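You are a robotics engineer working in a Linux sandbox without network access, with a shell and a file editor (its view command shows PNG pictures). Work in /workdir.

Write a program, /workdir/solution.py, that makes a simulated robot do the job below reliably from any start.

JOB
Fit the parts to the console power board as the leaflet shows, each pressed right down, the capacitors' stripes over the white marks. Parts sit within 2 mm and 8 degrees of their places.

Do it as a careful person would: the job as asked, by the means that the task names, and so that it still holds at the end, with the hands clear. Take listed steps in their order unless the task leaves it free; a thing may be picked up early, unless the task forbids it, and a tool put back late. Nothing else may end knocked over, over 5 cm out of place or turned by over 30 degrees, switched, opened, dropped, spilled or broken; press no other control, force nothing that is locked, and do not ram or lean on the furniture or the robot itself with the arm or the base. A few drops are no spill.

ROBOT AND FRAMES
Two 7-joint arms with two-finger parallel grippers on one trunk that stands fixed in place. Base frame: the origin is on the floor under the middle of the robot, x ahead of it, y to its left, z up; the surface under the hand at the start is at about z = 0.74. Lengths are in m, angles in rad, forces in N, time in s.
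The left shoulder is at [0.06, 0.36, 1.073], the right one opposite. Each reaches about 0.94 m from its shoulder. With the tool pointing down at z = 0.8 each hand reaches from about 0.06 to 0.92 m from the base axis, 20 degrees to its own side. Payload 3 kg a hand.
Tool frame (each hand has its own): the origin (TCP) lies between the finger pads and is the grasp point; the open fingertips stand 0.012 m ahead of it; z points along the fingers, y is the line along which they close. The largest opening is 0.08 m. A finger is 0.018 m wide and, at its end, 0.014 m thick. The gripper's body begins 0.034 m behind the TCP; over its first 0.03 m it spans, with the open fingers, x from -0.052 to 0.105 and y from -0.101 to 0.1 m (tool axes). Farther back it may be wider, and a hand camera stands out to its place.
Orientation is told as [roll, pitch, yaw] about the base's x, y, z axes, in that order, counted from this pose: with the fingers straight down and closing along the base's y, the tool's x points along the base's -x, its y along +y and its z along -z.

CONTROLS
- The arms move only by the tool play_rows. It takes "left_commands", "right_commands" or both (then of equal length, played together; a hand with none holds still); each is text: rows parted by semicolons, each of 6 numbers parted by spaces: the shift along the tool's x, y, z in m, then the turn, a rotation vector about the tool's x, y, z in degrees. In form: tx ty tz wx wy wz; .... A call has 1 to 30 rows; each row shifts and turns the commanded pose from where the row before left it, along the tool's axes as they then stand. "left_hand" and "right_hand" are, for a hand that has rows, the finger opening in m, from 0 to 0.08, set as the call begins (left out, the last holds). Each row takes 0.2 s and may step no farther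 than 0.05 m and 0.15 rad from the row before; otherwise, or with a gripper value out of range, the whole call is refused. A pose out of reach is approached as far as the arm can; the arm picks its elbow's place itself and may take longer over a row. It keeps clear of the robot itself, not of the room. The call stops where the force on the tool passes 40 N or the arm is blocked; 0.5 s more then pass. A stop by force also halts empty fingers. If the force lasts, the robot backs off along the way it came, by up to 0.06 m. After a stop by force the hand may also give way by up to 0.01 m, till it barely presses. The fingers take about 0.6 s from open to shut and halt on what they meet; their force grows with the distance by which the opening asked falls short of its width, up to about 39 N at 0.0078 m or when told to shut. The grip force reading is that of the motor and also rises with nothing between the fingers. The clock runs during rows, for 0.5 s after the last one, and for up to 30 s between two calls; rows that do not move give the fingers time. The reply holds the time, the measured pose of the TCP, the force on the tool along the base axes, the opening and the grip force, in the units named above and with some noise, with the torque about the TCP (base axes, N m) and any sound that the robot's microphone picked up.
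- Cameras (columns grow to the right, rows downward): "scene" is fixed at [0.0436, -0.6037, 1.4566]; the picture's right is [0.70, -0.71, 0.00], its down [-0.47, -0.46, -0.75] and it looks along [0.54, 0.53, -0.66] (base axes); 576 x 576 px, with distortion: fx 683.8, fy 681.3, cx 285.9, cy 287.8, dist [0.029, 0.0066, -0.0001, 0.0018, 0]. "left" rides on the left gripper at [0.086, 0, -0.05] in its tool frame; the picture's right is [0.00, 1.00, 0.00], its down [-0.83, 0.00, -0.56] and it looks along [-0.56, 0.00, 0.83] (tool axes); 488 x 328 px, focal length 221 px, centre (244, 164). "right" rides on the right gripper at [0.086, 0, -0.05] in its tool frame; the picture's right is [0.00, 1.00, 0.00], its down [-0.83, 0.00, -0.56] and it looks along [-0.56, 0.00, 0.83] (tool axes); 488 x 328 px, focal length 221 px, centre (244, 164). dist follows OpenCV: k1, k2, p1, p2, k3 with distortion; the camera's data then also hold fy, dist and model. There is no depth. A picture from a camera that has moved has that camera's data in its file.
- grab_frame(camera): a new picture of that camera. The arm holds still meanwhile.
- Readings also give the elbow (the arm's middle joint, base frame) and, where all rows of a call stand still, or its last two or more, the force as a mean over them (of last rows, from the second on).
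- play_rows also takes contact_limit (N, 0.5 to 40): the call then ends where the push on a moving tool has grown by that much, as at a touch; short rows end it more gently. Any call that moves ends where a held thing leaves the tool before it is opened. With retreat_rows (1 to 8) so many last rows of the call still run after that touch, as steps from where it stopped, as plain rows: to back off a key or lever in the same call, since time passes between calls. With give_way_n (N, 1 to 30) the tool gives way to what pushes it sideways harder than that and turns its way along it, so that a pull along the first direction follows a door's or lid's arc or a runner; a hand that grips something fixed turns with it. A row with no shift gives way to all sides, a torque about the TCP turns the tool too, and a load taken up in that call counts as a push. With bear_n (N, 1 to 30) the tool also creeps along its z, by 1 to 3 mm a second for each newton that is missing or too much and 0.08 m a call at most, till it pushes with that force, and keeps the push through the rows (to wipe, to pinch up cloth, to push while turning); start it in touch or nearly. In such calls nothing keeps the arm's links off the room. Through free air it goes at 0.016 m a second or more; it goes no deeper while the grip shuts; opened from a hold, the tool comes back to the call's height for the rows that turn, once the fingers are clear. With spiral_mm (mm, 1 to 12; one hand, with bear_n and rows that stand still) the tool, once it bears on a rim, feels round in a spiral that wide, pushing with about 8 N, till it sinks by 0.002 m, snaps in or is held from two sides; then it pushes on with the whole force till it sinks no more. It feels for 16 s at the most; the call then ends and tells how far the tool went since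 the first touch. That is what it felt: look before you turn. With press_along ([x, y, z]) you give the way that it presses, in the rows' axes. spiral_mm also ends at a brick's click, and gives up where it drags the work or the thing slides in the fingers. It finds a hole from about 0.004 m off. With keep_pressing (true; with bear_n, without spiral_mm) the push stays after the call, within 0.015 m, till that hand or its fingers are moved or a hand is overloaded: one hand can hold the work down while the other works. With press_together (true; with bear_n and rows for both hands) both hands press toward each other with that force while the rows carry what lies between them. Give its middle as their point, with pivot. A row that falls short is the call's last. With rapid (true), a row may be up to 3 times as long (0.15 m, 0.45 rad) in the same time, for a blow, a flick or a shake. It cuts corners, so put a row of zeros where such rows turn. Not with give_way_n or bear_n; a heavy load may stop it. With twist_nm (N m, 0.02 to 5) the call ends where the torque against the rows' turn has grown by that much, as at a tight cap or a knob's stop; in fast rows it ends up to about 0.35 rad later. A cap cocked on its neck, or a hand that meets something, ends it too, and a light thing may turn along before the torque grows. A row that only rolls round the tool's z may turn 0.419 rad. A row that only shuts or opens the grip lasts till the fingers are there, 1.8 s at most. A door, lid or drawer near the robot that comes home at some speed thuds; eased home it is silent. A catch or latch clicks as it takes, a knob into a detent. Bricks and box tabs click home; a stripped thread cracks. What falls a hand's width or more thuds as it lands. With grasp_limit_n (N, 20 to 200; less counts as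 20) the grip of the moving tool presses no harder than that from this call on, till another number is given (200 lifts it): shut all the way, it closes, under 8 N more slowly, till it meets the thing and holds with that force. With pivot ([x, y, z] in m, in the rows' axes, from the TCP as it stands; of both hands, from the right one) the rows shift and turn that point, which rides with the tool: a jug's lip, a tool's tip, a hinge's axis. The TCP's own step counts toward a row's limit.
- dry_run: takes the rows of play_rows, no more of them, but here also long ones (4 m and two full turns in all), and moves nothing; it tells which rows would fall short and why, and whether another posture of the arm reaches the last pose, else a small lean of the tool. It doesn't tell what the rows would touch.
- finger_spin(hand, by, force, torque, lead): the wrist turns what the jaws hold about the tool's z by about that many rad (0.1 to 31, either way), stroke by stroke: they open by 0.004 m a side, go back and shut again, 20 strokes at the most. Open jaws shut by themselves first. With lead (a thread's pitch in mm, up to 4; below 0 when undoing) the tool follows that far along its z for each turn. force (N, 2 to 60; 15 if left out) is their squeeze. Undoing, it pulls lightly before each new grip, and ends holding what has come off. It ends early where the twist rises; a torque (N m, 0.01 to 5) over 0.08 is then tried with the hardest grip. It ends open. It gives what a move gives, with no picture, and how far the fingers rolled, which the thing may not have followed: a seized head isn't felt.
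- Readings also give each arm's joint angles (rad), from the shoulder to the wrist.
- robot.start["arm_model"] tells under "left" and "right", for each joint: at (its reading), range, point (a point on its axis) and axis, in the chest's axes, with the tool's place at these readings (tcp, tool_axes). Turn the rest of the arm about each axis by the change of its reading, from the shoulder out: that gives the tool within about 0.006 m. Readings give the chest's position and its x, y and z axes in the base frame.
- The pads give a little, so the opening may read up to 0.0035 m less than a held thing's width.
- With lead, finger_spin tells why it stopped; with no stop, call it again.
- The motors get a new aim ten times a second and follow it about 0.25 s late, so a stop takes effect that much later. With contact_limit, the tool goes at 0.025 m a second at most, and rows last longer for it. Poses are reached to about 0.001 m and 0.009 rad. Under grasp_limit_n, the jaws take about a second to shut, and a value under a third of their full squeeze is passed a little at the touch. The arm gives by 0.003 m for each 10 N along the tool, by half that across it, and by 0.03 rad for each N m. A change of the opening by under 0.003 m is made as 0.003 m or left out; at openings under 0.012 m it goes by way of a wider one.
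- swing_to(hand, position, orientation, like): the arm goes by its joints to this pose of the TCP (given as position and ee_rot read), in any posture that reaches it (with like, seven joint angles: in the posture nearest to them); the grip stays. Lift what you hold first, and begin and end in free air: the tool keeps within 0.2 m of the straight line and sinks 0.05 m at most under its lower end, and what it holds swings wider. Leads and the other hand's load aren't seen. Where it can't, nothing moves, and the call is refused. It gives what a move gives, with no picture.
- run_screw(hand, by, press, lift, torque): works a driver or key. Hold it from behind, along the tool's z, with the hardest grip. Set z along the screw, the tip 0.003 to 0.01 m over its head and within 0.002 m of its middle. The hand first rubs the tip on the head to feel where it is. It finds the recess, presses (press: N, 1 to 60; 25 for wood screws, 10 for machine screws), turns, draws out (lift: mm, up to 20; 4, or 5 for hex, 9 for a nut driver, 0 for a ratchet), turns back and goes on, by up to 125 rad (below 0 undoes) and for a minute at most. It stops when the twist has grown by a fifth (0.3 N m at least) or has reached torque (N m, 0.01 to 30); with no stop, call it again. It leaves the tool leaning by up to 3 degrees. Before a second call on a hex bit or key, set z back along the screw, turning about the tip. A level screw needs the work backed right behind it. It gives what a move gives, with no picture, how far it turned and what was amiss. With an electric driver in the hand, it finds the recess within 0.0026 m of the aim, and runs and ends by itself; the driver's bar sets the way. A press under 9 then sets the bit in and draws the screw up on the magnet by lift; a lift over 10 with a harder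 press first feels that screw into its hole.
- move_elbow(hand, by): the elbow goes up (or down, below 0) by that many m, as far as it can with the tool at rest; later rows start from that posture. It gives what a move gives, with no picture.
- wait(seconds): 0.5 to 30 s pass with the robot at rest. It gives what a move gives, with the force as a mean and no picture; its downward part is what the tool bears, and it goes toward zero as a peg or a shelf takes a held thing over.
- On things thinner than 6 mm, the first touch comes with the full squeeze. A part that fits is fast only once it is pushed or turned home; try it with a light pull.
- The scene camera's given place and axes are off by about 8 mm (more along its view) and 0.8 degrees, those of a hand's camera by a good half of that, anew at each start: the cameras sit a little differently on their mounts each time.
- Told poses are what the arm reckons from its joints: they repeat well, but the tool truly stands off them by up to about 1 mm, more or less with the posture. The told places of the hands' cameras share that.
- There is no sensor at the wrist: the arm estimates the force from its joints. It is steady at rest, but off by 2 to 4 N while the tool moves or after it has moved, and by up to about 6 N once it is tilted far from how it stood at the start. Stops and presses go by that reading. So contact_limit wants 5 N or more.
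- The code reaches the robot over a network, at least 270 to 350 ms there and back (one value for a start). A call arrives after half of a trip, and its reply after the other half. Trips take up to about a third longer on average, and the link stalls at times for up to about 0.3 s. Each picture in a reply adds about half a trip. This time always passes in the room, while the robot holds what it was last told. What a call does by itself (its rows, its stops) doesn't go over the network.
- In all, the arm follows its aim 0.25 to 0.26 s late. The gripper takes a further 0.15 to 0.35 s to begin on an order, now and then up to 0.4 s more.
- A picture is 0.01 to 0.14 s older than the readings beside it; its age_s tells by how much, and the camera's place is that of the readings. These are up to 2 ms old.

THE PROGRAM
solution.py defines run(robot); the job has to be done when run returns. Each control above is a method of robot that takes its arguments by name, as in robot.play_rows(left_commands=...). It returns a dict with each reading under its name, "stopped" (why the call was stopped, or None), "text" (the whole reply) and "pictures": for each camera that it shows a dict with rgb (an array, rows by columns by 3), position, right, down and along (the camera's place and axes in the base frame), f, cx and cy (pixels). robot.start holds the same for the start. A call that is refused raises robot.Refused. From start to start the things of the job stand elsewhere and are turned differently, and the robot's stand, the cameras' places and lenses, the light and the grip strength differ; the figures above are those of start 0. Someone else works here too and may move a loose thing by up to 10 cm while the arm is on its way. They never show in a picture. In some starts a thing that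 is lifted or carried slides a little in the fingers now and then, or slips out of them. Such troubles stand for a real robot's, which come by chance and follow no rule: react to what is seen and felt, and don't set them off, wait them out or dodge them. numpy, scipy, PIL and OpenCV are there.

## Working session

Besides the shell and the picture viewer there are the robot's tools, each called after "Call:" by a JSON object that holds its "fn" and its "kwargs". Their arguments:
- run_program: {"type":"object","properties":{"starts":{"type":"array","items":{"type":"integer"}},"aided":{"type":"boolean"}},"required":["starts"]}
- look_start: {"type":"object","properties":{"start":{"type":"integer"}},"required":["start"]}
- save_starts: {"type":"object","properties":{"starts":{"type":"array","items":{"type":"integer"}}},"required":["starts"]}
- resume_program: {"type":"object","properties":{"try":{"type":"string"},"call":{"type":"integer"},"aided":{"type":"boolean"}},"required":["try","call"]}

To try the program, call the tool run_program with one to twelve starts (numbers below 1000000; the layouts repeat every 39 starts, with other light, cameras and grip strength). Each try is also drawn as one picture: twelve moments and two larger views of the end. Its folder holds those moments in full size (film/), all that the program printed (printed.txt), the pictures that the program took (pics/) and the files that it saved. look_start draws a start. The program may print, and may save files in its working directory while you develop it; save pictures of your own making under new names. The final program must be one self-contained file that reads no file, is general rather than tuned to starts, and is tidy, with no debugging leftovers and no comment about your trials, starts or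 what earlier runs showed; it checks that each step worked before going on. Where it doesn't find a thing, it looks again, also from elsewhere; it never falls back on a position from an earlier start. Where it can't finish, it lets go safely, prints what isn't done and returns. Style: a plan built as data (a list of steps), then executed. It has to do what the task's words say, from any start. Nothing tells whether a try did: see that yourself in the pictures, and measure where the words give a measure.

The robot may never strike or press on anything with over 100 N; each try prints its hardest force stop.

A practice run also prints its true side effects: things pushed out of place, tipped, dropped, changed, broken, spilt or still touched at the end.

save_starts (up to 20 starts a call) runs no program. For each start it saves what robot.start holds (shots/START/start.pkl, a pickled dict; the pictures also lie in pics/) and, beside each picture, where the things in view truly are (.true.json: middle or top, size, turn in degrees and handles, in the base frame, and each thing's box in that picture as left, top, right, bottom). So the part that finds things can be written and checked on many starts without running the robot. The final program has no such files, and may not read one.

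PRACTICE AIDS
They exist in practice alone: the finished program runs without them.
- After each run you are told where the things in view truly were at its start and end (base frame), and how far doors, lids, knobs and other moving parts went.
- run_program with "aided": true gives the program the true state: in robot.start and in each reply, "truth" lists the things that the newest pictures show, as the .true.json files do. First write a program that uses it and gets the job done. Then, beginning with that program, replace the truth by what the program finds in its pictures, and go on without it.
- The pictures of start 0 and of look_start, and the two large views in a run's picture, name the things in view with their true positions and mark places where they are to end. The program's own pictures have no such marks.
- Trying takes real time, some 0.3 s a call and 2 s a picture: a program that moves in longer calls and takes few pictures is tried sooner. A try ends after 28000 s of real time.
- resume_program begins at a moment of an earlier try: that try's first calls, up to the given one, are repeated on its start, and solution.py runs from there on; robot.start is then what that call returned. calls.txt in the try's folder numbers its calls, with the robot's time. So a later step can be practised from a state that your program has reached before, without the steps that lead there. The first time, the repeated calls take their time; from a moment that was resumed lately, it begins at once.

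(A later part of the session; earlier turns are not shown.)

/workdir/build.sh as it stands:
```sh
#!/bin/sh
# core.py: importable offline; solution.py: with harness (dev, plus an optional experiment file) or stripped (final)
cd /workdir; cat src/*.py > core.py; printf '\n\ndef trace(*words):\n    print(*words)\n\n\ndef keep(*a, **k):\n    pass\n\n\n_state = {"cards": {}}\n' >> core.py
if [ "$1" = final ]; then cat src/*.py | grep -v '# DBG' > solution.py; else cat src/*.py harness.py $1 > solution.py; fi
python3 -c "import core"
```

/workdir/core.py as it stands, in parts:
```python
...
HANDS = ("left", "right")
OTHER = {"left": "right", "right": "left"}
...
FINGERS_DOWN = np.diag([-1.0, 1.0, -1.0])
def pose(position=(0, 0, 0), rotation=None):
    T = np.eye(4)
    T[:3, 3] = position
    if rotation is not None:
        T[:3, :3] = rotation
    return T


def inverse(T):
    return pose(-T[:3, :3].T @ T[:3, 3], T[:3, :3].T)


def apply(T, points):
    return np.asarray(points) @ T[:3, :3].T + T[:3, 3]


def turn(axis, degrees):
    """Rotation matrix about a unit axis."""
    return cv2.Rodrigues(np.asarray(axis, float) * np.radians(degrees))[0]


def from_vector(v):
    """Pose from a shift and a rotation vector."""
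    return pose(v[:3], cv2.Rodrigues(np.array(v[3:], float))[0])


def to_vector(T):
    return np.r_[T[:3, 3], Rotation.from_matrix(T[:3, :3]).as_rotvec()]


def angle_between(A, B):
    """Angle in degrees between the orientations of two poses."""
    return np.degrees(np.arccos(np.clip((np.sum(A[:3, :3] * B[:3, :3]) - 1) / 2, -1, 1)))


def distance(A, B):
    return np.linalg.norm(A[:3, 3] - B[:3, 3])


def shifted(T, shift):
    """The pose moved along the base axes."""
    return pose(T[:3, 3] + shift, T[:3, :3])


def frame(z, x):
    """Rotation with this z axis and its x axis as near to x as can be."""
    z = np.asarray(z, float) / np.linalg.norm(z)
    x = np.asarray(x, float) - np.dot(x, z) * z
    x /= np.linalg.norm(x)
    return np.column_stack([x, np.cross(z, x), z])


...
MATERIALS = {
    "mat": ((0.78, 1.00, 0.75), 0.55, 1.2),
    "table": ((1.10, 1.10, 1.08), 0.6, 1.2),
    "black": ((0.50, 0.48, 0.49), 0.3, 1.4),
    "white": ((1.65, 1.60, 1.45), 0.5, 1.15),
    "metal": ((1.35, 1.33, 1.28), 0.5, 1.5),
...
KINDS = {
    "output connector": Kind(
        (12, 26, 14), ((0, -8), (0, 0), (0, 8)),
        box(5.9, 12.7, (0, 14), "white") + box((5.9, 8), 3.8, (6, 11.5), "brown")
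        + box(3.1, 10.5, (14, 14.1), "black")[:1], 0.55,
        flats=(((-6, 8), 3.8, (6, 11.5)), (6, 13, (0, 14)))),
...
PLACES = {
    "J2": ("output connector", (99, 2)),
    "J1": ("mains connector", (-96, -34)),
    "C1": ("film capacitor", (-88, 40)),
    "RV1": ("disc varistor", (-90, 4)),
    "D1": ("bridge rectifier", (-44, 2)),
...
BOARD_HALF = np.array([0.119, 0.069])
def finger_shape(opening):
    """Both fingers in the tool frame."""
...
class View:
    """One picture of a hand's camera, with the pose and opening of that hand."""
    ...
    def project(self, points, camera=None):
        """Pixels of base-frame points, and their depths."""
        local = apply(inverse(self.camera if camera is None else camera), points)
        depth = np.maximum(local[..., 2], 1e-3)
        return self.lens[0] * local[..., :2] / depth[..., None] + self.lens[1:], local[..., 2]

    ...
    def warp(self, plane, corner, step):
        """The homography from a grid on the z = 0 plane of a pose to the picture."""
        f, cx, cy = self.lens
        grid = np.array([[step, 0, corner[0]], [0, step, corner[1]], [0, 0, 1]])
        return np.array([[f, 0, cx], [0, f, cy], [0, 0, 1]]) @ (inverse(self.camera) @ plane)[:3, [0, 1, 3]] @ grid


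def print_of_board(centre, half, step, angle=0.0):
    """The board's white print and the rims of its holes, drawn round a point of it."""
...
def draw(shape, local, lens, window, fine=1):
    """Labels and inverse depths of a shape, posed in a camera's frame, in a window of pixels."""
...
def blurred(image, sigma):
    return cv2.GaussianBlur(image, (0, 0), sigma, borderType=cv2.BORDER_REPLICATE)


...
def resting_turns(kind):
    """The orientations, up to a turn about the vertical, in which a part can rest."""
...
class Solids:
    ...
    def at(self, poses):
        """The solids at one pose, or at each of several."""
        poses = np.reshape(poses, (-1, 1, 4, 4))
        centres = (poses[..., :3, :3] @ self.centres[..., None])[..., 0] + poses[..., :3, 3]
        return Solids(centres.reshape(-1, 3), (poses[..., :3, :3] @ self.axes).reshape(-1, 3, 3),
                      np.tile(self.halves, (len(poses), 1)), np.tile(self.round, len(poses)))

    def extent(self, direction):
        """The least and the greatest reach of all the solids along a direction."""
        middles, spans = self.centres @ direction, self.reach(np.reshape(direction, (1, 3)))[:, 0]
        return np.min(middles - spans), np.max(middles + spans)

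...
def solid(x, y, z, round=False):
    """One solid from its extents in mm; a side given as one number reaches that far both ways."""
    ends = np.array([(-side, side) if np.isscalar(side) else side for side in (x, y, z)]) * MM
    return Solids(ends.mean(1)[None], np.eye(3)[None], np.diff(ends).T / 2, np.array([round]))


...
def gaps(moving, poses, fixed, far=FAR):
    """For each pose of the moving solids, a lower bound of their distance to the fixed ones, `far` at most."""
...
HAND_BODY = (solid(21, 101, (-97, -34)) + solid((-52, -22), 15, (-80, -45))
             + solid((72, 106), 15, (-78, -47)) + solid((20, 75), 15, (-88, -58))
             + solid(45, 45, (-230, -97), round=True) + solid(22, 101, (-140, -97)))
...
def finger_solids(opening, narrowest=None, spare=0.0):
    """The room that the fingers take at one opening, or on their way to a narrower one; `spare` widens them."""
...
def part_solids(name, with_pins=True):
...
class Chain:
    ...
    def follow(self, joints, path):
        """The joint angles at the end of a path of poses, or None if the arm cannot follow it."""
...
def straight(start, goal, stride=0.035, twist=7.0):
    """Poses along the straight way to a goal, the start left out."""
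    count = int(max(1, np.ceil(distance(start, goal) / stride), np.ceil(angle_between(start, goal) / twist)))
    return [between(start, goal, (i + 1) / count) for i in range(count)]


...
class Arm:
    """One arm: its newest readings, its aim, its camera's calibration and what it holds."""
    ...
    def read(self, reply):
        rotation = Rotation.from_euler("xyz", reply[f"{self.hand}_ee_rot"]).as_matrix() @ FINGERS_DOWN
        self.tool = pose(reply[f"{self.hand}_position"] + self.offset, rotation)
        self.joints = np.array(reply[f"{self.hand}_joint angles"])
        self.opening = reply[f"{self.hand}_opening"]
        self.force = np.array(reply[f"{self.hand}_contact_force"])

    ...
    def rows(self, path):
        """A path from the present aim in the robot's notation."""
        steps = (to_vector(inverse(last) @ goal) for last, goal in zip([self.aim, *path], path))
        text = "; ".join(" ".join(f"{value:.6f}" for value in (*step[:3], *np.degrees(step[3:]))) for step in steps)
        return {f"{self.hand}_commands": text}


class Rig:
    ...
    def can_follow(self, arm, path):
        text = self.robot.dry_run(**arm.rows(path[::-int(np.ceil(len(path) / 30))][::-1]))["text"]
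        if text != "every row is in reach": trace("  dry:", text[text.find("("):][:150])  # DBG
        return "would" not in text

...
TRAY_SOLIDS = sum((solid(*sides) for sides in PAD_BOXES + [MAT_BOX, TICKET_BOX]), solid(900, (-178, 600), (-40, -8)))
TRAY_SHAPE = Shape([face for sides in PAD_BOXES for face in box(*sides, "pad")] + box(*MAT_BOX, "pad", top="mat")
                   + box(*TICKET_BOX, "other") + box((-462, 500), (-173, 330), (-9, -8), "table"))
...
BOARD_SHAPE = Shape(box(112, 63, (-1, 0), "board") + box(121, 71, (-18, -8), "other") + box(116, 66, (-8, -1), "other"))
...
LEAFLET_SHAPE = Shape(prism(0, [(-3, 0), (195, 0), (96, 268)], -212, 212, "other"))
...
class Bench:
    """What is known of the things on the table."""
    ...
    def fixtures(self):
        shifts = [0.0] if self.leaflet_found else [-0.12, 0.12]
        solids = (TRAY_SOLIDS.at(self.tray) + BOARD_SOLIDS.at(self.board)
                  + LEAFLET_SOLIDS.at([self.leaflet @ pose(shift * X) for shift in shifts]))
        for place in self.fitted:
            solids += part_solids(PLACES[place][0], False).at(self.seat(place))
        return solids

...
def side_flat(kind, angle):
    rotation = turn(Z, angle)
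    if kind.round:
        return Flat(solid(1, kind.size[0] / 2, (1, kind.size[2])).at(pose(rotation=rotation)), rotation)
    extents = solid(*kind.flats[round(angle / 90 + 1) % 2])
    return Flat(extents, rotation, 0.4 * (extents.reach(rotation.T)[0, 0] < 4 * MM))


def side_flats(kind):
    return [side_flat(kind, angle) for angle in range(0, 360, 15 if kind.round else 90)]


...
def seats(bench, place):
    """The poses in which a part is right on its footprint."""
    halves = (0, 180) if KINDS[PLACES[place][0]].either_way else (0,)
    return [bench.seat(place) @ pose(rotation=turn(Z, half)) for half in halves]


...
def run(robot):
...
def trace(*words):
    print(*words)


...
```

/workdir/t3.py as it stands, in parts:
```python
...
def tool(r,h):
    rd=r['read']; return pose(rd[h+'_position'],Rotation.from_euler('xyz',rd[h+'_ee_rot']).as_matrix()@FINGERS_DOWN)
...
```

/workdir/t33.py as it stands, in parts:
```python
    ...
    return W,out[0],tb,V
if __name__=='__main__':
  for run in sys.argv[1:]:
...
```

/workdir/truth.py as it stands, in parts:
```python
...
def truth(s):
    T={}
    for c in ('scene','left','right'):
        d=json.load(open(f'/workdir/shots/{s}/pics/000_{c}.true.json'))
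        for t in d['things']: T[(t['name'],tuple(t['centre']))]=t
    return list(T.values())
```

```bash
cd /workdir; cat truth.py; cat off.py; python3 -c "
from truth import truth
import pprint
pprint.pprint(truth(3), width=200)
"; ls runs | tail -8
```

```text
import json
def truth(s):
    T={}
    for c in ('scene','left','right'):
        d=json.load(open(f'/workdir/shots/{s}/pics/000_{c}.true.json'))
        for t in d['things']: T[(t['name'],tuple(t['centre']))]=t
    return list(T.values())
import pickle, time, sys
from core import *
import core
np.set_printoptions(precision=2,suppress=True,linewidth=170)
def mkview(c,r):
    p=r['pictures'][c]; rd=r['read']
    R=np.column_stack([p['right'],p['down'],p['along']]); u,_,vt=np.linalg.svd(R)
    told=pose(p['position'],u@vt)
    tool=pose(rd[c+'_position'],Rotation.from_euler('xyz',rd[c+'_ee_rot']).as_matrix()@FINGERS_DOWN)
    return View(c,p['rgb'],np.array([p['f'],p['cx'],p['cy']]),told,tool,rd[c+'_opening'])
def load(run):
    L=pickle.load(open(f'/workdir/runs/{run}/log.pkl','rb'))
    return [(t,mkview(c,r),r) for t,c,r in L if c!='scene']
def calib(L,verbose=False):
    V=[v for t,v,r in L if t=='board']
    t0=time.time(); board,sc=search_board(V[0],0.765)
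    if verbose: print('search',board[:3,3]*1e3,np.degrees(np.arctan2(board[1,0],board[0,0])),sc,time.time()-t0)
    S=[]
    for v in V:
        s=sight_board(v,board)
        if s: S.append((v,s[0],s[1]))
        if verbose: print(v.hand,s and (len(s[0]),s[2][:3,3]*1e3,np.std(v.project(apply(s[2],s[0]))[0]-s[1]).round(2)))
    if verbose: print(time.time()-t0)
    board,m=calibrate(S,board)
    for t,v,r in L: v.camera=v.told@m[v.hand]
    for h in HANDS:
        if any(v.hand==h for v in V):
            card=mat_colour([v for v in V if v.hand==h])
            for t,v,r in L:
                if v.hand==h: v.colours=balanced(v.rgb,card,True)
    if verbose: print('board',board[:3,3]*1e3,np.degrees(to_vector(board)[3:]),{h:to_vector(x)*[1e3,1e3,1e3,57.3,57.3,57.3] for h,x in m.items()},time.time()-t0)
    return board,m,S
def overlay(v,items,centre,half=50,sc=4,plain=False):
    u=np.round(v.project(centre)[0]).astype(int); x0,y0=u[0]-half,u[1]-half
    M=np.array([[sc,0,(0.5-x0)*sc-0.5],[0,sc,(0.5-y0)*sc-0.5]],float)
    im=cv2.warpAffine(v.rgb,M,(2*half*sc,2*half*sc),flags=cv2.INTER_CUBIC)
    im=(255*(im/255.)**0.7).astype(np.uint8)[...,::-1].copy()
    if not plain:
      for shape,T in items:
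        lab,_=draw(shape,inverse(v.camera)@T,v.lens,(x0,y0,2*half,2*half),sc)
        e=(lab!=np.roll(lab,1,0))|(lab!=np.roll(lab,1,1))
        im[e]=(0.35*im[e]+0.65*np.array((255,0,255))).astype(np.uint8)
    return cv2.rotate(im,cv2.ROTATE_180)
def sheet(ims,n,name='v/a.png'):
    ims=list(ims)
    while len(ims)%n: ims.append(np.zeros_like(ims[0]))
    cv2.imwrite('/workdir/'+name,np.vstack([np.hstack(ims[i:i+n]) for i in range(0,len(ims),n)]))
def readlog(run):
    out=[]
    with open(f'/workdir/runs/{run}/log.pkl','rb') as f:
        while True:
            try: out.append(pickle.load(f))
            except EOFError: return out
def unpack(r):
    r=dict(r); r['pictures']={c:{**p,'rgb':cv2.imdecode(p['rgb'],1)} for c,p in r.get('pictures',{}).items()}
    return r
class Replay:
    class Refused(Exception): pass
    def __init__(s,run,strict=True):
        s.log=readlog(run); s.start=unpack(s.log[0][2]); s.i=0; s.strict=strict
    def __getattr__(s,name):
        def call(**a):
            s.i+=1
            if s.i>=len(s.log): raise KeyboardInterrupt('end of log')
            n,b,r=s.log[s.i]
            if n!=name or (s.strict and a!=b): raise KeyboardInterrupt(f'diverged at {s.i}: {n} {str(b)[:100]} / {name} {str(a)[:100]}')
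            if 'refused' in r: raise s.Refused(r['refused'])
            return unpack(r)
        return call
def views_of(run):
    out=[];last=None
    for i,(n,a,r) in enumerate(readlog(run)):
        if n=='grab_frame':
            v=mkview(a['camera'],{**unpack(r),'read':last}); v.call=i; out.append(v)
        elif 'left_position' in r: last=r
    return out
def truth_of(run):
    D={}
    for n,a,r in readlog(run):
        for t in r.get('truth',[]):
            old=[k for k in D if k[0]==t['name'] and np.linalg.norm(np.subtract(k[1],t['centre']))<0.015]
            for k in old: del D[k]
            D[t['name'],tuple(t['centre'])]=t
    return list(D.values())
import zlib
def kept(run,tags=None):
    log=readlog(run); out=[]
    with open(f'/workdir/runs/{run}/keep.pkl','rb') as f:
        while True:
            try: tag,call,slim,things=pickle.loads(zlib.decompress(pickle.load(f)))
            except EOFError: return out
            if tags and tag not in tags: continue
            V=[]
            for d in slim:
                c,card,even=d.pop('call'),d.pop('card'),d.pop('even'); d.pop('told',0)
                v=View(**d); v.rgb=cv2.imdecode(log[c][2]['pictures'][v.hand]['rgb'],1); v.hidden=v.hidden.astype(np.float32)
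                v.colours=balanced(v.rgb,card,even); v.call=c; v.card=card; v.truth=log[c][2].get('truth'); V.append(v)
            for k,t in things.items():
                if isinstance(t,dict) and 'name' in t: things[k]=mkpart(t)
                elif isinstance(t,dict) and 'board' in t:
                    B=Bench(t['board']); vars(B).update(t); B.loose=[mkpart(p) for p in t['loose']]; things[k]=B
            out.append((tag,call,V,things))
def mkpart(d): return Part(**{k:v for k,v in d.items() if k in Part.__dataclass_fields__})
[{'centre': [0.508, 0.228, 0.757], 'foot_top_z': [0.748, 0.766], 'name': 'mains connector', 'size': [0.018, 0.024, 0.023], 'tilt': 90, 'yaw': 56.0},
 {'centre': [0.415, 0.13, 0.763], 'foot_top_z': [0.75, 0.777], 'name': 'disc varistor', 'size': [0.018, 0.006, 0.027], 'tilt': 0, 'yaw': -90.0},
 {'box': [222, 164, 240, 181], 'centre': [0.622, -0.342, 0.753], 'foot_top_z': [0.748, 0.759], 'name': 'film capacitor', 'size': [0.026, 0.011, 0.026], 'tilt': 90, 'yaw': 162.0},
 {'centre': [0.443, 0.073, 0.758], 'foot_top_z': [0.748, 0.768], 'name': 'copper choke', 'size': [0.026, 0.02, 0.032], 'tilt': 90, 'yaw': -172.0},
 {'box': [294, 27, 319, 35], 'centre': [0.415, -0.25, 0.763], 'foot_top_z': [0.75, 0.776], 'name': 'bridge rectifier', 'size': [0.022, 0.006, 0.026], 'tilt': 0, 'yaw': 90.0},
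 {'centre': [0.449, 0.119, 0.759], 'foot_top_z': [0.748, 0.77], 'name': 'large capacitor', 'size': [0.022, 0.022, 0.043], 'tilt': 90, 'yaw': -2.0},
 {'box': [181, 66, 206, 103], 'centre': [0.475, -0.387, 0.759], 'foot_top_z': [0.748, 0.77], 'name': 'large capacitor', 'size': [0.022, 0.022, 0.043], 'tilt': 90, 'yaw': -70.0},
 {'centre': [0.374, 0.186, 0.756], 'foot_top_z': [0.748, 0.764], 'name': 'transistor heat sink', 'size': [0.036, 0.016, 0.039], 'tilt': 90, 'yaw': -126.0},
 {'centre': [0.363, -0.177, 0.765], 'foot_top_z': [0.748, 0.783], 'name': 'transformer', 'size': [0.034, 0.03, 0.035], 'tilt': 0, 'yaw': 107.0},
 {'centre': [0.584, 0.123, 0.756], 'foot_top_z': [0.748, 0.764], 'name': 'small capacitor', 'size': [0.016, 0.016, 0.032], 'tilt': 90, 'yaw': -12.0},
 {'box': [250, 147, 270, 157], 'centre': [0.58, -0.294, 0.756], 'foot_top_z': [0.748, 0.764], 'name': 'small capacitor', 'size': [0.016, 0.016, 0.032], 'tilt': 90, 'yaw': 27.0},
 {'centre': [0.417, 0.019, 0.756], 'foot_top_z': [0.748, 0.764], 'name': 'small capacitor', 'size': [0.016, 0.016, 0.032], 'tilt': 90, 'yaw': -100.0},
 {'box': [204, 110, 223, 131], 'centre': [0.529, -0.365, 0.755], 'foot_top_z': [0.748, 0.762], 'name': 'output connector', 'size': [0.014, 0.026, 0.021], 'tilt': 90, 'yaw': 108.0},
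 {'box': [313, 59, 488, 157], 'centre': [0.515, -0.09, 0.757], 'foot_top_z': [0.748, 0.766], 'name': 'console power board', 'size': [0.238, 0.138, 0.018], 'tilt': 0, 'yaw': -90.0},
 {'box': [156, 0, 488, 172], 'centre': [0.475, -0.09, 0.767], 'foot_top_z': [0.74, 0.794], 'name': 'green job tray', 'size': [0.66, 0.3, 0.054], 'tilt': 0, 'yaw': -90.0},
 {'box': [252, 174, 488, 328], 'centre': [0.73, -0.09, 0.873], 'foot_top_z': [0.74, 1.005], 'name': 'leaflet', 'size': [0.42, 0.193, 0.265], 'tilt': 0, 'yaw': -90.0}]
011_start4
012_start4
013_start0
013_start1
014_start2
014_start3
014_start5
014_start9
```

```bash
cd /workdir; cat > mock.py <<'EOF'
"""A kinematic stand-in for the robot, to exercise the program's logic offline."""
import sys, pickle, time, os, traceback
import numpy as np, cv2
import core
from core import *
from truth import truth
np.set_printoptions(precision=2, suppress=True, linewidth=200)
cv2.setNumThreads(1)
COL={k:np.array(v[0]) for k,v in MATERIALS.items()}
COL.update(pad=np.array([.45,.44,.45]),other=np.array([1.5,1.5,1.45]),board=np.array([.25,.85,.45]))
LIGHT=np.array([-.3,.2,.93])
class Thing:
    def __init__(s,name,T): s.name,s.T,s.held,s.fitted=name,T,{},None
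class Mock:
    class Refused(Exception): pass
    def __init__(s,n,seed=0,drop=0.0,slide=0.0,shove=0.0,deaf=0.0):
        s.rng=np.random.default_rng(seed*100+n); s.drop,s.slide,s.shove,s.deaf=drop,slide,shove,deaf
        st=pickle.load(open(f'/workdir/shots/{n}/start.pkl','rb')); s.st=st; s.calls=0; s.t=0; s.notes=[]
        s.arms={h:Arm(h,st) for h in HANDS}
        for a in s.arms.values():
            a.true_eye=a.eye@from_vector(np.r_[s.rng.normal(0,2e-3,3),s.rng.normal(0,.004,3)]); a.opening=.08
            a.joints=a.chain.follow(a.joints,[a.tool])
        tr=truth(n); g=lambda k:next(t for t in tr if t['name']==k)
        R=turn(Z,-90); s.B=Bench(pose((*g('console power board')['centre'][:2],.766),R))
        s.B.tray=pose((*g('green job tray')['centre'][:2],.748),R); s.B.leaflet_found=True
        if any(t['name']=='leaflet' for t in tr): s.B.leaflet=pose((g('leaflet')['centre'][0]-.0965,g('leaflet')['centre'][1],.74),R)
        s.things=[]
        parts=[t for t in tr if t['name'] in KINDS]
        for t in sorted(parts,key=lambda t:t['tilt']):
            c=np.array(t['centre'])
            if t['tilt']<5: s.things.append(Thing(t['name'],pose((*c[:2],t['foot_top_z'][0]+.007),turn(Z,t['yaw']))))
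            else: s.things.append(Thing(t['name'],None)); s.scatter(s.things[-1],c,0)
        for name in KINDS:
            for _ in range(sum(k==name for k,_ in PLACES.values())-sum(t.name==name for t in s.things)):
                s.things.append(Thing(name,None)); s.scatter(s.things[-1],apply(s.B.tray,(0,-.08,0)),.1)
        s.start={**st,**s.reply()}; s.start['pictures']=st['pictures']
    def note(s,*w): core.trace('MOCK',*w); s.notes.append(w)
    def world(s,*but):
        return sum((part_solids(t.name).at(t.T) for t in s.things if t.T is not None and not t.held and t not in but),s.B.fixtures())
    def lay(s,t,R,xy):
        T=pose((*xy,.82),R)@pose(-KINDS[t.name].middle); W=s.world(t)
        zs=np.arange(0,.1,.0005); g=gaps(part_solids(t.name),[shifted(T,-z*Z) for z in zs],W)
        i=np.argmax(g<0); return shifted(T,-zs[i-1]*Z)
    def scatter(s,t,c,spread):
        for k in range(200):
            Rs=resting_turns(KINDS[t.name])[:-2]; R=Rs[s.rng.integers(len(Rs))]
            if KINDS[t.name].round: R=R@turn(Z,s.rng.uniform(0,360))
            T=s.lay(t,turn(Z,s.rng.uniform(0,360))@R,c[:2]+s.rng.normal(0,spread+k*3e-4,2))
            low=part_solids(t.name).at(T).extent(Z)[0]; m=apply(T,KINDS[t.name].middle)
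            onb=np.all(np.abs(apply(inverse(s.B.board),m)[:2])<BOARD_HALF-.01) and abs(low-.767)<.001
            if (.739<low<.749 or (onb and spread)) and apply(inverse(s.B.tray),m)[1]>-.15: break
        t.T=T
    def reply(s,stopped=None,text=''):
        r={'stopped':stopped,'text':text,'time':s.t,'pictures':{}}
        for h,a in s.arms.items():
            r.update({h+'_position':a.tool[:3,3].copy(),h+'_ee_rot':Rotation.from_matrix(a.tool[:3,:3]@FINGERS_DOWN).as_euler('xyz'),
                      h+'_joint angles':a.joints.copy(),h+'_opening':a.opening,h+'_contact_force':s.rng.normal(0,1,3)})
        return r
    def parse(s,a,text,T):
        out=[]
        for row in text.split(';'):
            v=np.array(row.split(),float); v[3:]=np.radians(v[3:]); T=T@from_vector(v); out.append((v,T))
        return out
    def tick(s):
        s.calls+=1; s.t+=.4
    def dry_run(s,**k):
        s.tick(); (key,text),=k.items(); a=s.arms[key.split('_')[0]]
        path=[T for _,T in s.parse(a,text,a.aim)]; assert len(path)<=30
        fine=[x for p,q in zip([a.aim]+path,path) for x in straight(p,q)]
        return {'text':'every row is in reach' if a.chain.follow(a.joints,fine) is not None else 'row (x) would fall short'}
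    def swing_to(s,hand,position,orientation,like):
        s.tick(); a=s.arms[hand]; a.joints=np.array(like); a.tool=a.aim=pose(position,FINGERS_DOWN); s.carry(a); return s.reply()
    def carry(s,a):
        for t in s.things:
            if a.hand in t.held and not t.fitted: t.T=a.tool@t.held[a.hand]
    def load(s,a): return next((t for t in s.things if a.hand in t.held),None)
    def fingers(s,a,want):
        t=s.load(a)
        if t:
            if want>a.opening:
                del t.held[a.hand]; a.opening=want
                if not t.held and not t.fitted and not s.in_pad(t):
                    Rs=resting_turns(KINDS[t.name]); R=t.T[:3,:3]
                    if KINDS[t.name].round and abs(R[2,2])<.8: up=R[2]*(1,1,0); up/=np.linalg.norm(up)
                    else: up=max((r[2] for r in Rs+[-r for r in Rs[:-2]]),key=lambda u:u@R[2])
                    ax=np.cross(R@up,Z); R=cv2.Rodrigues(ax/(np.linalg.norm(ax)+1e-9)*np.arcsin(min(1,np.linalg.norm(ax))))[0]@R
                    before=t.T; t.T=s.lay(t,R,apply(t.T,KINDS[t.name].middle)[:2]); s.note('released',t.name,'fell',round(distance(before,t.T)*1e3),'turned',round(angle_between(before,t.T)))
            return
        if want<a.opening:
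            zone=solid(7,a.opening/2e-3,(-6,11)).at(a.tool)
            for t in s.things:
                if gaps(part_solids(t.name,False),t.T,zone)[0]<0:
                    k=KINDS[t.name]; L=inverse(a.tool)@t.T; y=L[1,:3]
                    f=side_flat(k,np.degrees(np.arctan2(-y[0],y[1]))) if k.round else max(side_flats(k),key=lambda f:f.frame[:3,1]@y)
                    if f.width<want: continue
                    n=(L@f.frame)[:3,1]; c=(L@f.frame)[:3,3]; ax=np.cross(n,Y)
                    if np.linalg.norm(ax)>.5: s.note('bad grip',t.name); continue
                    L=pose(c*(1,0,1))@from_vector(np.r_[0,0,0,ax])@pose(-c)@L
                    if t.held:
                        o=s.arms[OTHER[a.hand]]; s.note('second grip moves it',round(distance(a.tool@L,t.T)*1e3,1),round(angle_between(a.tool@L,t.T),1)); t.held[o.hand]=inverse(o.tool)@a.tool@L
                    t.held[a.hand]=L; t.T=a.tool@L; a.opening=f.width-8e-4; return
        a.opening=want
    def in_pad(s,t): return t.T[2,2]>.99 and abs(t.T[2,3]-.757)<.004 and gaps(part_solids(t.name),t.T,TRAY_SOLIDS[:13].at(s.B.tray))[0]<0
    def play_rows(s,contact_limit=None,bear_n=None,spiral_mm=None,press_along=None,**k):
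        s.tick(); hand=next(h for h in HANDS if h+'_commands' in k); a=s.arms[hand]; o=s.arms[OTHER[hand]]
        rows=s.parse(a,k[hand+'_commands'],a.aim)
        if len(rows)>30 or any(np.linalg.norm(v[:3])>.05 or np.linalg.norm(v[3:])>.15 for v,_ in rows): s.note('REFUSED',len(rows),np.max([(np.linalg.norm(v[:3]),np.linalg.norm(v[3:])) for v,_ in rows],0)); raise s.Refused('row too long')
        if hand+'_hand' in k: s.fingers(a,k[hand+'_hand'])
        s.t+=.2*len(rows)+.5; t=s.load(a)
        if bear_n:
            for place,(kind,_) in PLACES.items():
                for seat in seats(s.B,place):
                    e=inverse(seat)@t.T
                    if kind==t.name and np.hypot(*e[:2,3])<.012 and angle_between(e,np.eye(4))<60:
                        s.note('press',place,e[:3,3]*1e3,np.degrees(to_vector(e)[3:]))
                        if np.hypot(*e[:2,3])<.0035 and angle_between(e,np.eye(4))<6 and s.rng.random()>=s.deaf and not any(u.fitted==place for u in s.things):
                            t.T=seat; t.fitted=place; a.tool=a.aim=shifted(a.tool,-e[2,3]*Z); return s.reply(None,'heard: a snap')
                        return s.reply()
            s.note('PRESS WRONG',t.name,(inverse(s.B.board)@t.T)[:3].T.ravel()); return s.reply()
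        stopped=None; pushed=None
        for v,goal in rows:
            for T in straight(a.aim,goal,.002 if contact_limit else .02):
                j=a.chain.follow(a.joints,[T])
                if j is None: s.note('SHORT',hand); a.aim=a.tool; return s.reply()
                body=HAND_BODY+finger_solids(round(a.opening,4))
                if t and not t.fitted and len(t.held)==1 and not s.in_pad(t): body+=part_solids(t.name).at(t.held[hand])
                W=s.world()+(HAND_BODY+finger_solids(round(o.opening,4))).at(o.tool)
                g0,g=gaps(body,[a.tool,T],W,.002)
                if g<-.0008 and g<g0-1e-4:
                    step=T[:3,3]-a.tool[:3,3]
                    hit=[u for u in s.things if not u.held and gaps(body,T,part_solids(u.name).at(u.T))[0]<-.0008]
                    if contact_limit and contact_limit>9 and hit and not hit[0].fitted: hit[0].T=shifted(hit[0].T,step); pushed=hit[0]
                    elif contact_limit: stopped='touch'; s.note('touch',[u.name for u in hit]); break
                    elif g<-.002: s.note('COLLISION',hand,round(g*1e3,1),[u.name for u in hit],T[:3,3]); stopped='force' if g<-.005 else None
                    if stopped: break
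                a.joints,a.tool=j,T; s.carry(a)
            a.aim=a.tool
            if stopped: break
        if pushed: s.note('pushed',pushed.name)
        if t and len(t.held)==1 and not t.fitted and t.T[2,3]>.8 and len(rows)>3:
            if s.rng.random()<s.drop:
                t.held={}; s.scatter(t,t.T[:3,3],.025); a.opening=0.0; stopped='left the tool'; s.note('DROP',t.name,apply(inverse(s.B.tray),t.T[:3,3])*1e3)
            elif s.rng.random()<s.slide:
                t.held[hand]=pose((s.rng.normal(0,.001),0,s.rng.uniform(0,.002)),turn(Y,s.rng.normal(0,10)))@t.held[hand]; s.carry(a); s.note('SLIDE',t.name)
        if s.rng.random()<s.shove:
            free=[u for u in s.things if not u.held and not u.fitted]
            if free: u=free[s.rng.integers(len(free))]; s.scatter(u,u.T[:3,3],.05); s.note('SHOVE',u.name,apply(inverse(s.B.tray),u.T[:3,3])*1e3)
        return s.reply(stopped)
    def grab_frame(s,camera):
        s.tick(); a=s.arms[camera]; p=s.st['pictures'][camera]; lens=np.array([p['f'],p['cx'],p['cy']]); C=a.tool@a.true_eye
        items=[(TRAY_SHAPE,s.B.tray),(BOARD_SHAPE,s.B.board),(LEAFLET_SHAPE,s.B.leaflet)]+[(KINDS[t.name].shape,t.T) for t in s.things]
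        items+=[(finger_shape(b.opening),b.tool) for b in s.arms.values()]
        img=np.full((656,976,3),.8,np.float32); near=np.zeros((656,976),np.float32)
        for shape,T in items:
            px=View('',None,lens,C,C,0).project(apply(T,shape.corners)); x0,y0,x1,y1=0,0,488,328
            if px[1].min()>.02:
                x0,y0=np.maximum(px[0].min(0)-2,0).astype(int); x1,y1=np.minimum(px[0].max(0)+3,(488,328)).astype(int)
            if x1<=x0 or y1<=y0: continue
            lab,n=draw(shape,inverse(C)@T,lens,(x0,y0,x1-x0,y1-y0),2)
            table=np.zeros((len(shape.materials)+1,3),np.float32)
            for l,nr in zip(shape.labels,shape.normals@T[:3,:3].T): table[l]=COL[shape.materials[l-1]]*(.75+.25*nr@LIGHT)
            col=table[lab]
            if shape is BOARD_SHAPE:
                v=View('',None,np.array([2*lens[0],*(2*(lens[1:]-(x0,y0))+.5)]),C,C,0)
                if not hasattr(s,'pr'): s.pr=print_of_board(np.zeros(2),BOARD_HALF,.25e-3)/255
                w=cv2.warpPerspective(s.pr,v.warp(T,-BOARD_HALF,.25e-3),lab.shape[::-1])[...,None]*(lab>0)[...,None]; col=col*(1-w)+w*1.6
            win=np.s_[2*y0:2*y1,2*x0:2*x1]; f=n>near[win]; img[win][f]=col[f]; near[win][f]=n[f]
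        img=blurred(cv2.resize(img,(488,328),interpolation=cv2.INTER_AREA),.6)*115+s.rng.normal(0,2,(328,488,3))
        told=a.tool@a.eye
        return {'text':'','pictures':{camera:dict(rgb=np.clip(img,0,255).astype(np.uint8),f=lens[0],cx=lens[1],cy=lens[2],position=told[:3,3],right=told[:3,0],along=told[:3,2])}}
if __name__=='__main__':
    n=int(sys.argv[1]); opts=eval('dict(%s)'%(sys.argv[2] if len(sys.argv)>2 else ''))
    m=Mock(n,**opts); os.makedirs('mk',exist_ok=True); f=open(f'mk/{n}.txt','w')
    def tr(*w): print(f'[{m.calls} {m.t:.0f}s cpu{time.process_time():.0f}]',*w,file=f,flush=True)
    core.trace=tr
    try: core.run(m)
    except Exception: tr(traceback.format_exc()); print(traceback.format_exc())
    from collections import Counter
    print(n,'fitted',sum(bool(t.fitted) for t in m.things),'calls',m.calls,'time',round(m.t),'cpu',round(time.process_time()),dict(Counter(w[0] for w in m.notes if w[0].isupper())))
EOF
./build.sh; (timeout 560 python3 mock.py 3 &  timeout 560 python3 mock.py 2; wait) 2>&1 | tail -40
```

```text
Not done: the small capacitor did not go into C6.
2 fitted 12 calls 624 time 1015 cpu 122 {}
3 fitted 13 calls 611 time 1003 cpu 142 {}
```

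```bash
cd /workdir; grep -v -E "mark |settle|spin|ends" mk/2.txt | cut -c1-170 | head -220 | tail -190
```

```text
[111 151s cpu29]   measure [-0.03  0.24  0.02] [-0.18  0.4  -0.15] 161 0.51
[111 151s cpu29] hand over [ 1.   0.  14.5] [-1.  0.  0.] 1.0
[115 156s cpu29]   close in [-0.   -0.   -0.01]
[116 157s cpu29] MOCK second grip moves it 0.1 0.4
[116 158s cpu29]   grip 13.2 of 14.0
[123 174s cpu29]   slide 0.0 [-0.19  0.01  0.18] [-0.04 -0.22  0.04] 0.76
[123 174s cpu29]   board moved [ 0.04 -0.23  0.  ] 9
[125 177s cpu29]   above [ 0.   -0.    9.01]
[126 179s cpu29] MOCK press J2 [ 0.06 -0.08  9.06] [ 0.01 -0.    0.  ]
[126 179s cpu29]   pressed [ 0.   -0.   -0.05] [-1.05 -0.15 -0.81]
[129 183s cpu29]   board moved [ 0.01  0.02 -0.  ] 8
[129 183s cpu29] FITTED J2
[135 193s cpu31]   review mains connector [408.54 -75.07 759.83] [-0.   -1.    0.06] 229 0.47 False 0
[135 193s cpu32] fetch J1 1.9 left (array([-0.  , -6.8 , -4.37]), array([0.  , 0.98, 0.21]), np.float64(0.33), np.float64(0.032))
[141 207s cpu32]   hover [-0.15  0.09 -0.03] 0.9 246 0.53
[143 210s cpu32]   close in [0. 0. 0.]
[144 211s cpu32] MOCK bad grip mains connector
[144 212s cpu32]   grip 0.0 of 18.0
[146 216s cpu32] TROUBLE the fingers did not meet the part
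[154 230s cpu33]   review mains connector [407.82 -75.19 759.59] [ 0.01 -1.    0.05] 242 0.5 False 53
[154 230s cpu34] fetch J1 1.8 right (array([-0.  , -9.8 , -4.37]), array([0.  , 0.98, 0.21]), np.float64(0.28), np.float64(0.032))
[158 239s cpu34]   hover [0.16 0.19 0.03] 3.6 283 0.61
[160 243s cpu34]   close in [0.   0.   0.01]
[161 243s cpu34] MOCK bad grip mains connector
[161 245s cpu34]   grip 0.0 of 18.0
[163 249s cpu34] TROUBLE the fingers did not meet the part
[169 258s cpu36]   review mains connector [408.08 -75.02 759.63] [ 0.01  1.   -0.  ] 304 0.64 False 227
[169 258s cpu36] fetch J1 1.5 right (array([ 0.  ,  6.22, -4.66]), array([-0.  , -0.91,  0.41]), np.float64(0.32), np.float64(0.032))
[172 264s cpu36]   hover [0.02 0.13 0.05] 0.1 296 0.65
[174 267s cpu36]   close in [-0.   -0.    0.01]
[175 269s cpu36]   grip 17.2 of 18.0
[176 271s cpu37] meet [  0. -60. 150.]
[184 288s cpu37]   measure [-0.03 -0.62  0.03] [-0.39 -0.37 -0.14] 294 0.58
[184 288s cpu37] hand over [ 0.  0. 16.] [0. 1. 0.] 1.0
[188 293s cpu37]   close in [ 0. -0.  0.]
[189 293s cpu37] MOCK second grip moves it 0.1 0.6
[189 295s cpu37]   grip 23.2 of 24.0
[196 308s cpu38]   slide 0.1 [ 0.35 -0.   -0.22] [-0.02  0.    0.02] 0.65
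[196 308s cpu38]   board moved [-0.57  0.41 -0.02] 4
[198 312s cpu38]   above [ 0.   -0.    8.99]
[199 313s cpu38] MOCK press J1 [-0.18 -0.03  9.13] [ 0.    0.02 -0.02]
[199 313s cpu38]   pressed [ 0.   -0.   -0.14] [-0.8   0.07  0.22]
[202 318s cpu38]   board moved [0.01 0.06 0.05] 6
[202 318s cpu38] FITTED J1
[211 335s cpu39]   review film capacitor [ 604.99 -309.92  766.71] [0. 0. 1.] 354 0.9 True 999
[211 335s cpu40] fetch C1 1.6 right (array([-0.  , -3.66, 18.22]), array([ 0.  ,  0.41, -0.91]), np.float64(1.0), np.float64(0.04))
[217 349s cpu40]   close in [ 0.   -0.01 -0.01]
[218 351s cpu40]   grip 25.2 of 26.0
[219 352s cpu40]   draw out [-2.11  0.41 -0.  ] [-0.01 -0.77 -0.51]
[224 365s cpu40]   slide 0.5 [ 0.35 -0.   -0.07] [0.01 0.36 0.01] 0.96
[224 365s cpu40]   board moved [ 0.49  0.24 -0.03] 6
[226 368s cpu40]   above [-0.01 -0.01  9.01]
[227 370s cpu40] MOCK press C1 [0.   0.16 9.09] [-0. -0.  0.]
[227 370s cpu40]   pressed [-0.01 -0.01 -0.08] [1.98 0.27 1.99]
[230 374s cpu40]   board moved [-0.    0.02 -0.  ] 5
[230 374s cpu40] FITTED C1
[238 390s cpu43]   spot [506.81 219.96 756.29] 1 ('large capacitor', array([490.78, 218.65, 759.62]), 363, np.float64(0.38), False)
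[238 390s cpu43]   review disc varistor [465.02 130.13 767.22] [0. 0. 1.] 162 0.81 True 999
[238 390s cpu44] fetch RV1 0.0 left (array([ 0.,  0., 18.]), array([ 0.,  0., -1.]), np.float64(1.0), np.float64(0.02))
[243 397s cpu44]   close in [ 0.    0.   -0.01]
[244 399s cpu44]   grip 5.2 of 6.0
[245 400s cpu44]   draw out [ 1.79 -0.5   0.  ] [ 1.81 -1.4   0.29]
[249 406s cpu45]   slide 0.7 [ 0.15 -0.01  0.25] [-0.02 -0.03  0.  ] 0.92
[249 406s cpu45]   board moved [-0.46 -0.26  0.  ] 4
[251 409s cpu45]   above [-0.    0.01  9.01]
[252 411s cpu45] MOCK press RV1 [-0.34 -0.01  9.08] [0. 0. 0.]
[252 411s cpu45]   pressed [-0.    0.01 -0.06] [ 0.04 -0.37 -1.61]
[255 415s cpu45]   board moved [ 0.01 -0.01 -0.01] 3
[255 415s cpu45] FITTED RV1
[264 433s cpu47]   review bridge rectifier [ 465.02 -249.86  766.71] [-0.  0.  1.] 52 0.18 True 107
[264 433s cpu47] fetch D1 0.1 right (array([ 0.,  0., 17.]), array([ 0.,  0., -1.]), np.float64(1.0), np.float64(0.019))
[270 448s cpu47]   close in [-0.   -0.   -0.01]
[271 450s cpu47]   grip 4.2 of 5.0
[272 451s cpu47]   draw out [ 0.02 -0.5   0.  ] [ 0.34 -1.09  0.57]
[276 461s cpu48]   slide 0.5 [ 0.78 -0.02 -0.32] [ 0.  -0.1  0. ] 0.46
[276 461s cpu48]   board moved [ 0.89 -0.    0.01] 6
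[278 464s cpu48]   above [-0.  0.  9.]
[279 465s cpu48] MOCK press D1 [ 0.31 -0.01  9.07] [-0. -0. -0.]
[279 465s cpu48]   pressed [-0.    0.   -0.07] [ 0.88 -0.8  -0.19]
[282 470s cpu48]   board moved [-0.  0.  0.] 5
[282 470s cpu48] FITTED D1
[290 482s cpu50]   spot [639.73 248.82 756.29] 2 ('transistor heat sink', array([644.14, 239.07, 779.17]), -15, np.float64(-0.11), False)
[290 482s cpu51]   spot [639.73 224.82 756.29] 2 ('transistor heat sink', array([644.65, 237.89, 778.61]), -21, np.float64(-0.14), False)
[290 482s cpu51]   review copper choke [550.06 260.99 753.04] [ 1.   -0.   -0.01] 375 0.57 False 999
[290 482s cpu51] fetch L1 1.9 left (array([ 9.5, -0. , -1. ]), array([-1.,  0., -0.]), np.float64(0.27), np.float64(0.034))
[293 486s cpu51]   hover [ 0.1  -0.04  0.06] 0.0 398 0.65
[295 490s cpu52]   close in [0. 0. 0.]
[296 491s cpu52]   grip 19.2 of 20.0
[297 494s cpu52] meet [  0. -60. 120.]
[305 507s cpu53]   measure [-0.14 -0.28  0.02] [-0.17  0.42 -0.4 ] 406 0.69
[305 507s cpu53] hand over [ 0.   0.  22.5] [-1.  0.  0.] 1.0
[309 513s cpu53]   close in [ 0. -0. -0.]
[310 513s cpu53] MOCK second grip moves it 0.0 0.1
[310 515s cpu53]   grip 23.2 of 24.0
[317 531s cpu53]   slide 0.5 [ 0.37 -0.   -0.08] [-0.05  0.45  0.01] 0.69
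[317 531s cpu53]   board moved [-0.46 -0.43 -0.  ] 7
[319 534s cpu53]   above [0.01 0.   9.  ]
[320 535s cpu53] MOCK press L1 [-0.02  0.    8.94] [ 0.02  0.   -0.  ]
[320 535s cpu53]   pressed [0.01 0.   0.06] [-0.2   0.4  -0.67]
[323 540s cpu54]   board moved [-0.02  0.   -0.  ] 7
[323 540s cpu54] FITTED L1
[329 548s cpu56]   review transformer [ 415.97 -179.02  768.72] [0. 0. 1.] 940 0.86 False 315
[329 548s cpu56] fetch T1 0.2 right (array([ 0.,  0., 19.]), array([ 0.,  0., -1.]), np.float64(1.0), np.float64(0.046))
[332 552s cpu56]   hover [-0.26 -0.07  0.32] 0.1 951 0.87
[334 555s cpu56]   close in [ 0. -0. -0.]
[335 557s cpu56]   grip 31.2 of 32.0
[339 566s cpu57]   slide 0.2 [ 0.14  0.01 -0.21] [ 0.04 -0.1  -0.03] 0.9
[339 566s cpu57]   board moved [0.03 0.9  0.  ] 7
[341 569s cpu57]   above [-0.   -0.    9.01]
[342 571s cpu57] MOCK press T1 [-0.01  0.16  9.25] [-0.05  0.   -0.  ]
[342 571s cpu57]   pressed [-0.   -0.   -0.24] [-0.06 -1.69  0.18]
[345 575s cpu57]   board moved [ 0.   -0.02 -0.  ] 6
[345 575s cpu57] FITTED T1
[353 592s cpu61]   spot [471.6  128.58 756.29] 1 None
[353 592s cpu62]   review small capacitor [381.93  82.58 755.72] [-1.   -0.04  0.  ] 281 0.66 False 166
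[353 592s cpu62] fetch C5 0.7 left (array([-7.49, -0.3 ,  1.5 ]), array([ 1.  ,  0.04, -0.  ]), np.float64(0.69), np.float64(0.03))
[356 595s cpu62]   hover [-0.01  0.01  0.06] 0.0 256 0.63
[358 599s cpu62]   close in [ 0.  0. -0.]
[359 601s cpu62]   grip 15.2 of 16.0
[360 603s cpu63] meet [-185.   40.  100.]
[368 615s cpu64]   measure [-0.65 -0.08 -0.03] [-0.3   0.06  0.2 ] 235 0.62
[368 615s cpu64] hand over [ 0.   0.  23.5] [-0. -1.  0.] 1.0
[372 621s cpu64]   close in [ 0. -0.  0.]
[373 621s cpu64] MOCK second grip moves it 0.1 0.0
[373 623s cpu64]   grip 15.2 of 16.0
[380 635s cpu65]   slide 0.2 [-0.25 -0.02  0.29] [-0.08 -0.1   0.94] 0.71
[380 635s cpu65]   board moved [ 0.5  -0.44 -0.01] 4
[382 639s cpu65]   above [ 0.   -0.    8.99]
[383 640s cpu65] MOCK press C5 [-0.   -0.01  9.01] [-0.    0.32 -0.81]
[383 640s cpu65]   pressed [ 0.   -0.   -0.02] [-0.3  -1.36  1.54]
[386 644s cpu65]   board moved [-0.03 -0.02  0.02] 3
[386 644s cpu65] FITTED C5
[395 662s cpu69]   spot [534.7  182.31 756.29] 1 ('transistor heat sink', array([516.49, 187.7 , 766.65]), 8, np.float64(0.15), False)
[395 662s cpu69]   review small capacitor [625.13 151.11 755.69] [ 0.67 -0.74 -0.01] 272 0.65 False 267
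[395 662s cpu69] fetch C4 3.1 left (array([ 5.9 , -6.53, -0.63]), array([-0.66,  0.73, -0.21]), np.float64(0.3), np.float64(0.03))
[398 669s cpu70]   hover [-0.07 -0.07  0.05] 0.2 224 0.59
[400 672s cpu70]   close in [-0.   -0.   -0.01]
[401 674s cpu70]   grip 15.2 of 16.0
[402 676s cpu70] meet [-185.   40.  100.]
[410 688s cpu71]   measure [ 0.4   0.92 -0.07] [ 0.25 -0.02  0.32] 297 0.7
[410 688s cpu71] hand over [-2.18  2.18 22.96] [0.71 0.71 0.  ] 1.0
[414 693s cpu71]   close in [ 0.01 -0.    0.  ]
[415 694s cpu71] MOCK second grip moves it 0.0 0.0
[415 695s cpu71]   grip 15.2 of 16.0
[423 717s cpu72]   slide 0.3 [ 0.23  0.08 -0.03] [-0.49 -0.1  -1.42] 0.72
[423 717s cpu72]   board moved [-0.85  0.58  0.01] 4
[425 720s cpu72]   above [ 0.01 -0.    8.99]
[426 721s cpu72] MOCK press C4 [0.13 0.08 9.14] [-0.32 -0.32  0.46]
[426 721s cpu72]   pressed [ 0.01 -0.   -0.14] [ 0.03  1.31 -0.08]
[429 726s cpu72]   board moved [-0.01  0.03 -0.02] 3
[429 726s cpu72] FITTED C4
[433 736s cpu75]   spot [ 652.29 -270.77  756.29] 1 ('small capacitor', array([ 641.61, -267.05,  756.28]), 263, np.float64(0.63), False)
[433 736s cpu75] TROUBLE the part is not where it was
[436 739s cpu76]   spot [ 653.61 -271.05  756.29] 1 ('small capacitor', array([ 641.22, -267.22,  756.62]), 261, np.float64(0.63), False)
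[436 739s cpu76] TROUBLE the part is not where it was
[439 741s cpu78]   spot [ 653.22 -271.22  756.29] 1 ('small capacitor', array([ 641.36, -267.18,  756.56]), 265, np.float64(0.63), False)
[439 741s cpu78] TROUBLE the part is not where it was
[442 743s cpu79]   spot [ 651.36 -271.18  756.29] 1 ('small capacitor', array([ 641.34, -267.26,  756.56]), 261, np.float64(0.62), False)
[442 743s cpu79] TROUBLE the part is not where it was
[445 745s cpu80]   spot [ 651.34 -271.26  756.29] 1 ('small capacitor', array([ 641.33, -267.28,  756.48]), 263, np.float64(0.63), False)
[445 745s cpu80] TROUBLE the part is not where it was
[448 747s cpu82]   spot [ 651.33 -271.28  756.29] 1 ('small capacitor', array([ 641.42, -267.11,  756.61]), 263, np.float64(0.63), False)
[448 747s cpu82] TROUBLE the part is not where it was
[451 749s cpu83]   spot [ 651.42 -271.11  756.29] 1 ('small capacitor', array([ 641.6 , -267.11,  756.34]), 262, np.float64(0.63), False)
[451 749s cpu83] TROUBLE the part is not where it was
[454 751s cpu84]   spot [ 653.6  -271.11  756.29] 1 ('small capacitor', array([ 641.42, -267.13,  756.59]), 262, np.float64(0.63), False)
[454 751s cpu84] TROUBLE the part is not where it was
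[457 753s cpu85]   spot [ 653.42 -271.13  756.29] 1 ('small capacitor', array([ 641.18, -267.22,  756.83]), 261, np.float64(0.63), False)
[457 753s cpu85] TROUBLE the part is not where it was
[460 755s cpu87]   spot [ 653.18 -271.22  756.29] 1 ('small capacitor', array([ 641.33, -267.18,  756.59]), 262, np.float64(0.63), False)
[460 755s cpu87] TROUBLE the part is not where it was
[463 757s cpu88]   spot [ 653.33 -271.18  756.29] 1 ('small capacitor', array([ 641.39, -267.46,  756.05]), 247, np.float64(0.59), False)
[463 757s cpu88] TROUBLE the part is not where it was
[466 760s cpu91]   spot [ 651.39 -271.46  756.29] 1 ('small capacitor', array([ 641.18, -267.23,  756.67]), 261, np.float64(0.62), False)
[466 760s cpu91] TROUBLE the part is not where it was
[469 762s cpu92]   spot [ 653.18 -271.23  756.29] 1 ('small capacitor', array([ 641.01, -267.28,  756.9 ]), 260, np.float64(0.62), False)
[469 762s cpu92] TROUBLE the part is not where it was
[472 764s cpu93]   spot [ 651.01 -271.28  756.29] 1 ('small capacitor', array([ 641.28, -267.4 ,  756.22]), 250, np.float64(0.6), False)
[472 764s cpu93] TROUBLE the part is not where it was
[475 766s cpu95]   spot [ 651.28 -271.41  756.29] 1 ('small capacitor', array([ 641.56, -266.86,  756.83]), 242, np.float64(0.58), False)
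[475 766s cpu95] TROUBLE the part is not where it was
[478 768s cpu96]   spot [ 653.56 -270.86  756.29] 1 ('small capacitor', array([ 641.  , -267.61,  756.47]), 240, np.float64(0.58), False)
[478 768s cpu96] TROUBLE the part is not where it was
[478 768s cpu96] GAVE UP the small capacitor did not go into C6
[484 777s cpu98]   spot [504.07 175.26 756.29] 2 None
[484 777s cpu98]   spot [444.07  45.26 756.29] 1 ('transistor heat sink', array([455.78,  29.58, 773.11]), -2, np.float64(-0.06), False)
[484 777s cpu99]   review transistor heat sink [413.98 134.9  757.27] [ 0.   -1.    0.01] 861 0.76 False 899
[484 777s cpu99] fetch Q1 0.5 left (array([-0. , -5. ,  6.5]), array([ 0.,  1., -0.]), np.float64(0.79), np.float64(0.049999999999999996))
[487 781s cpu99]   hover [0.07 0.12 0.04] 0.1 733 0.76
[489 784s cpu99]   close in [ 0.    0.   -0.01]
```

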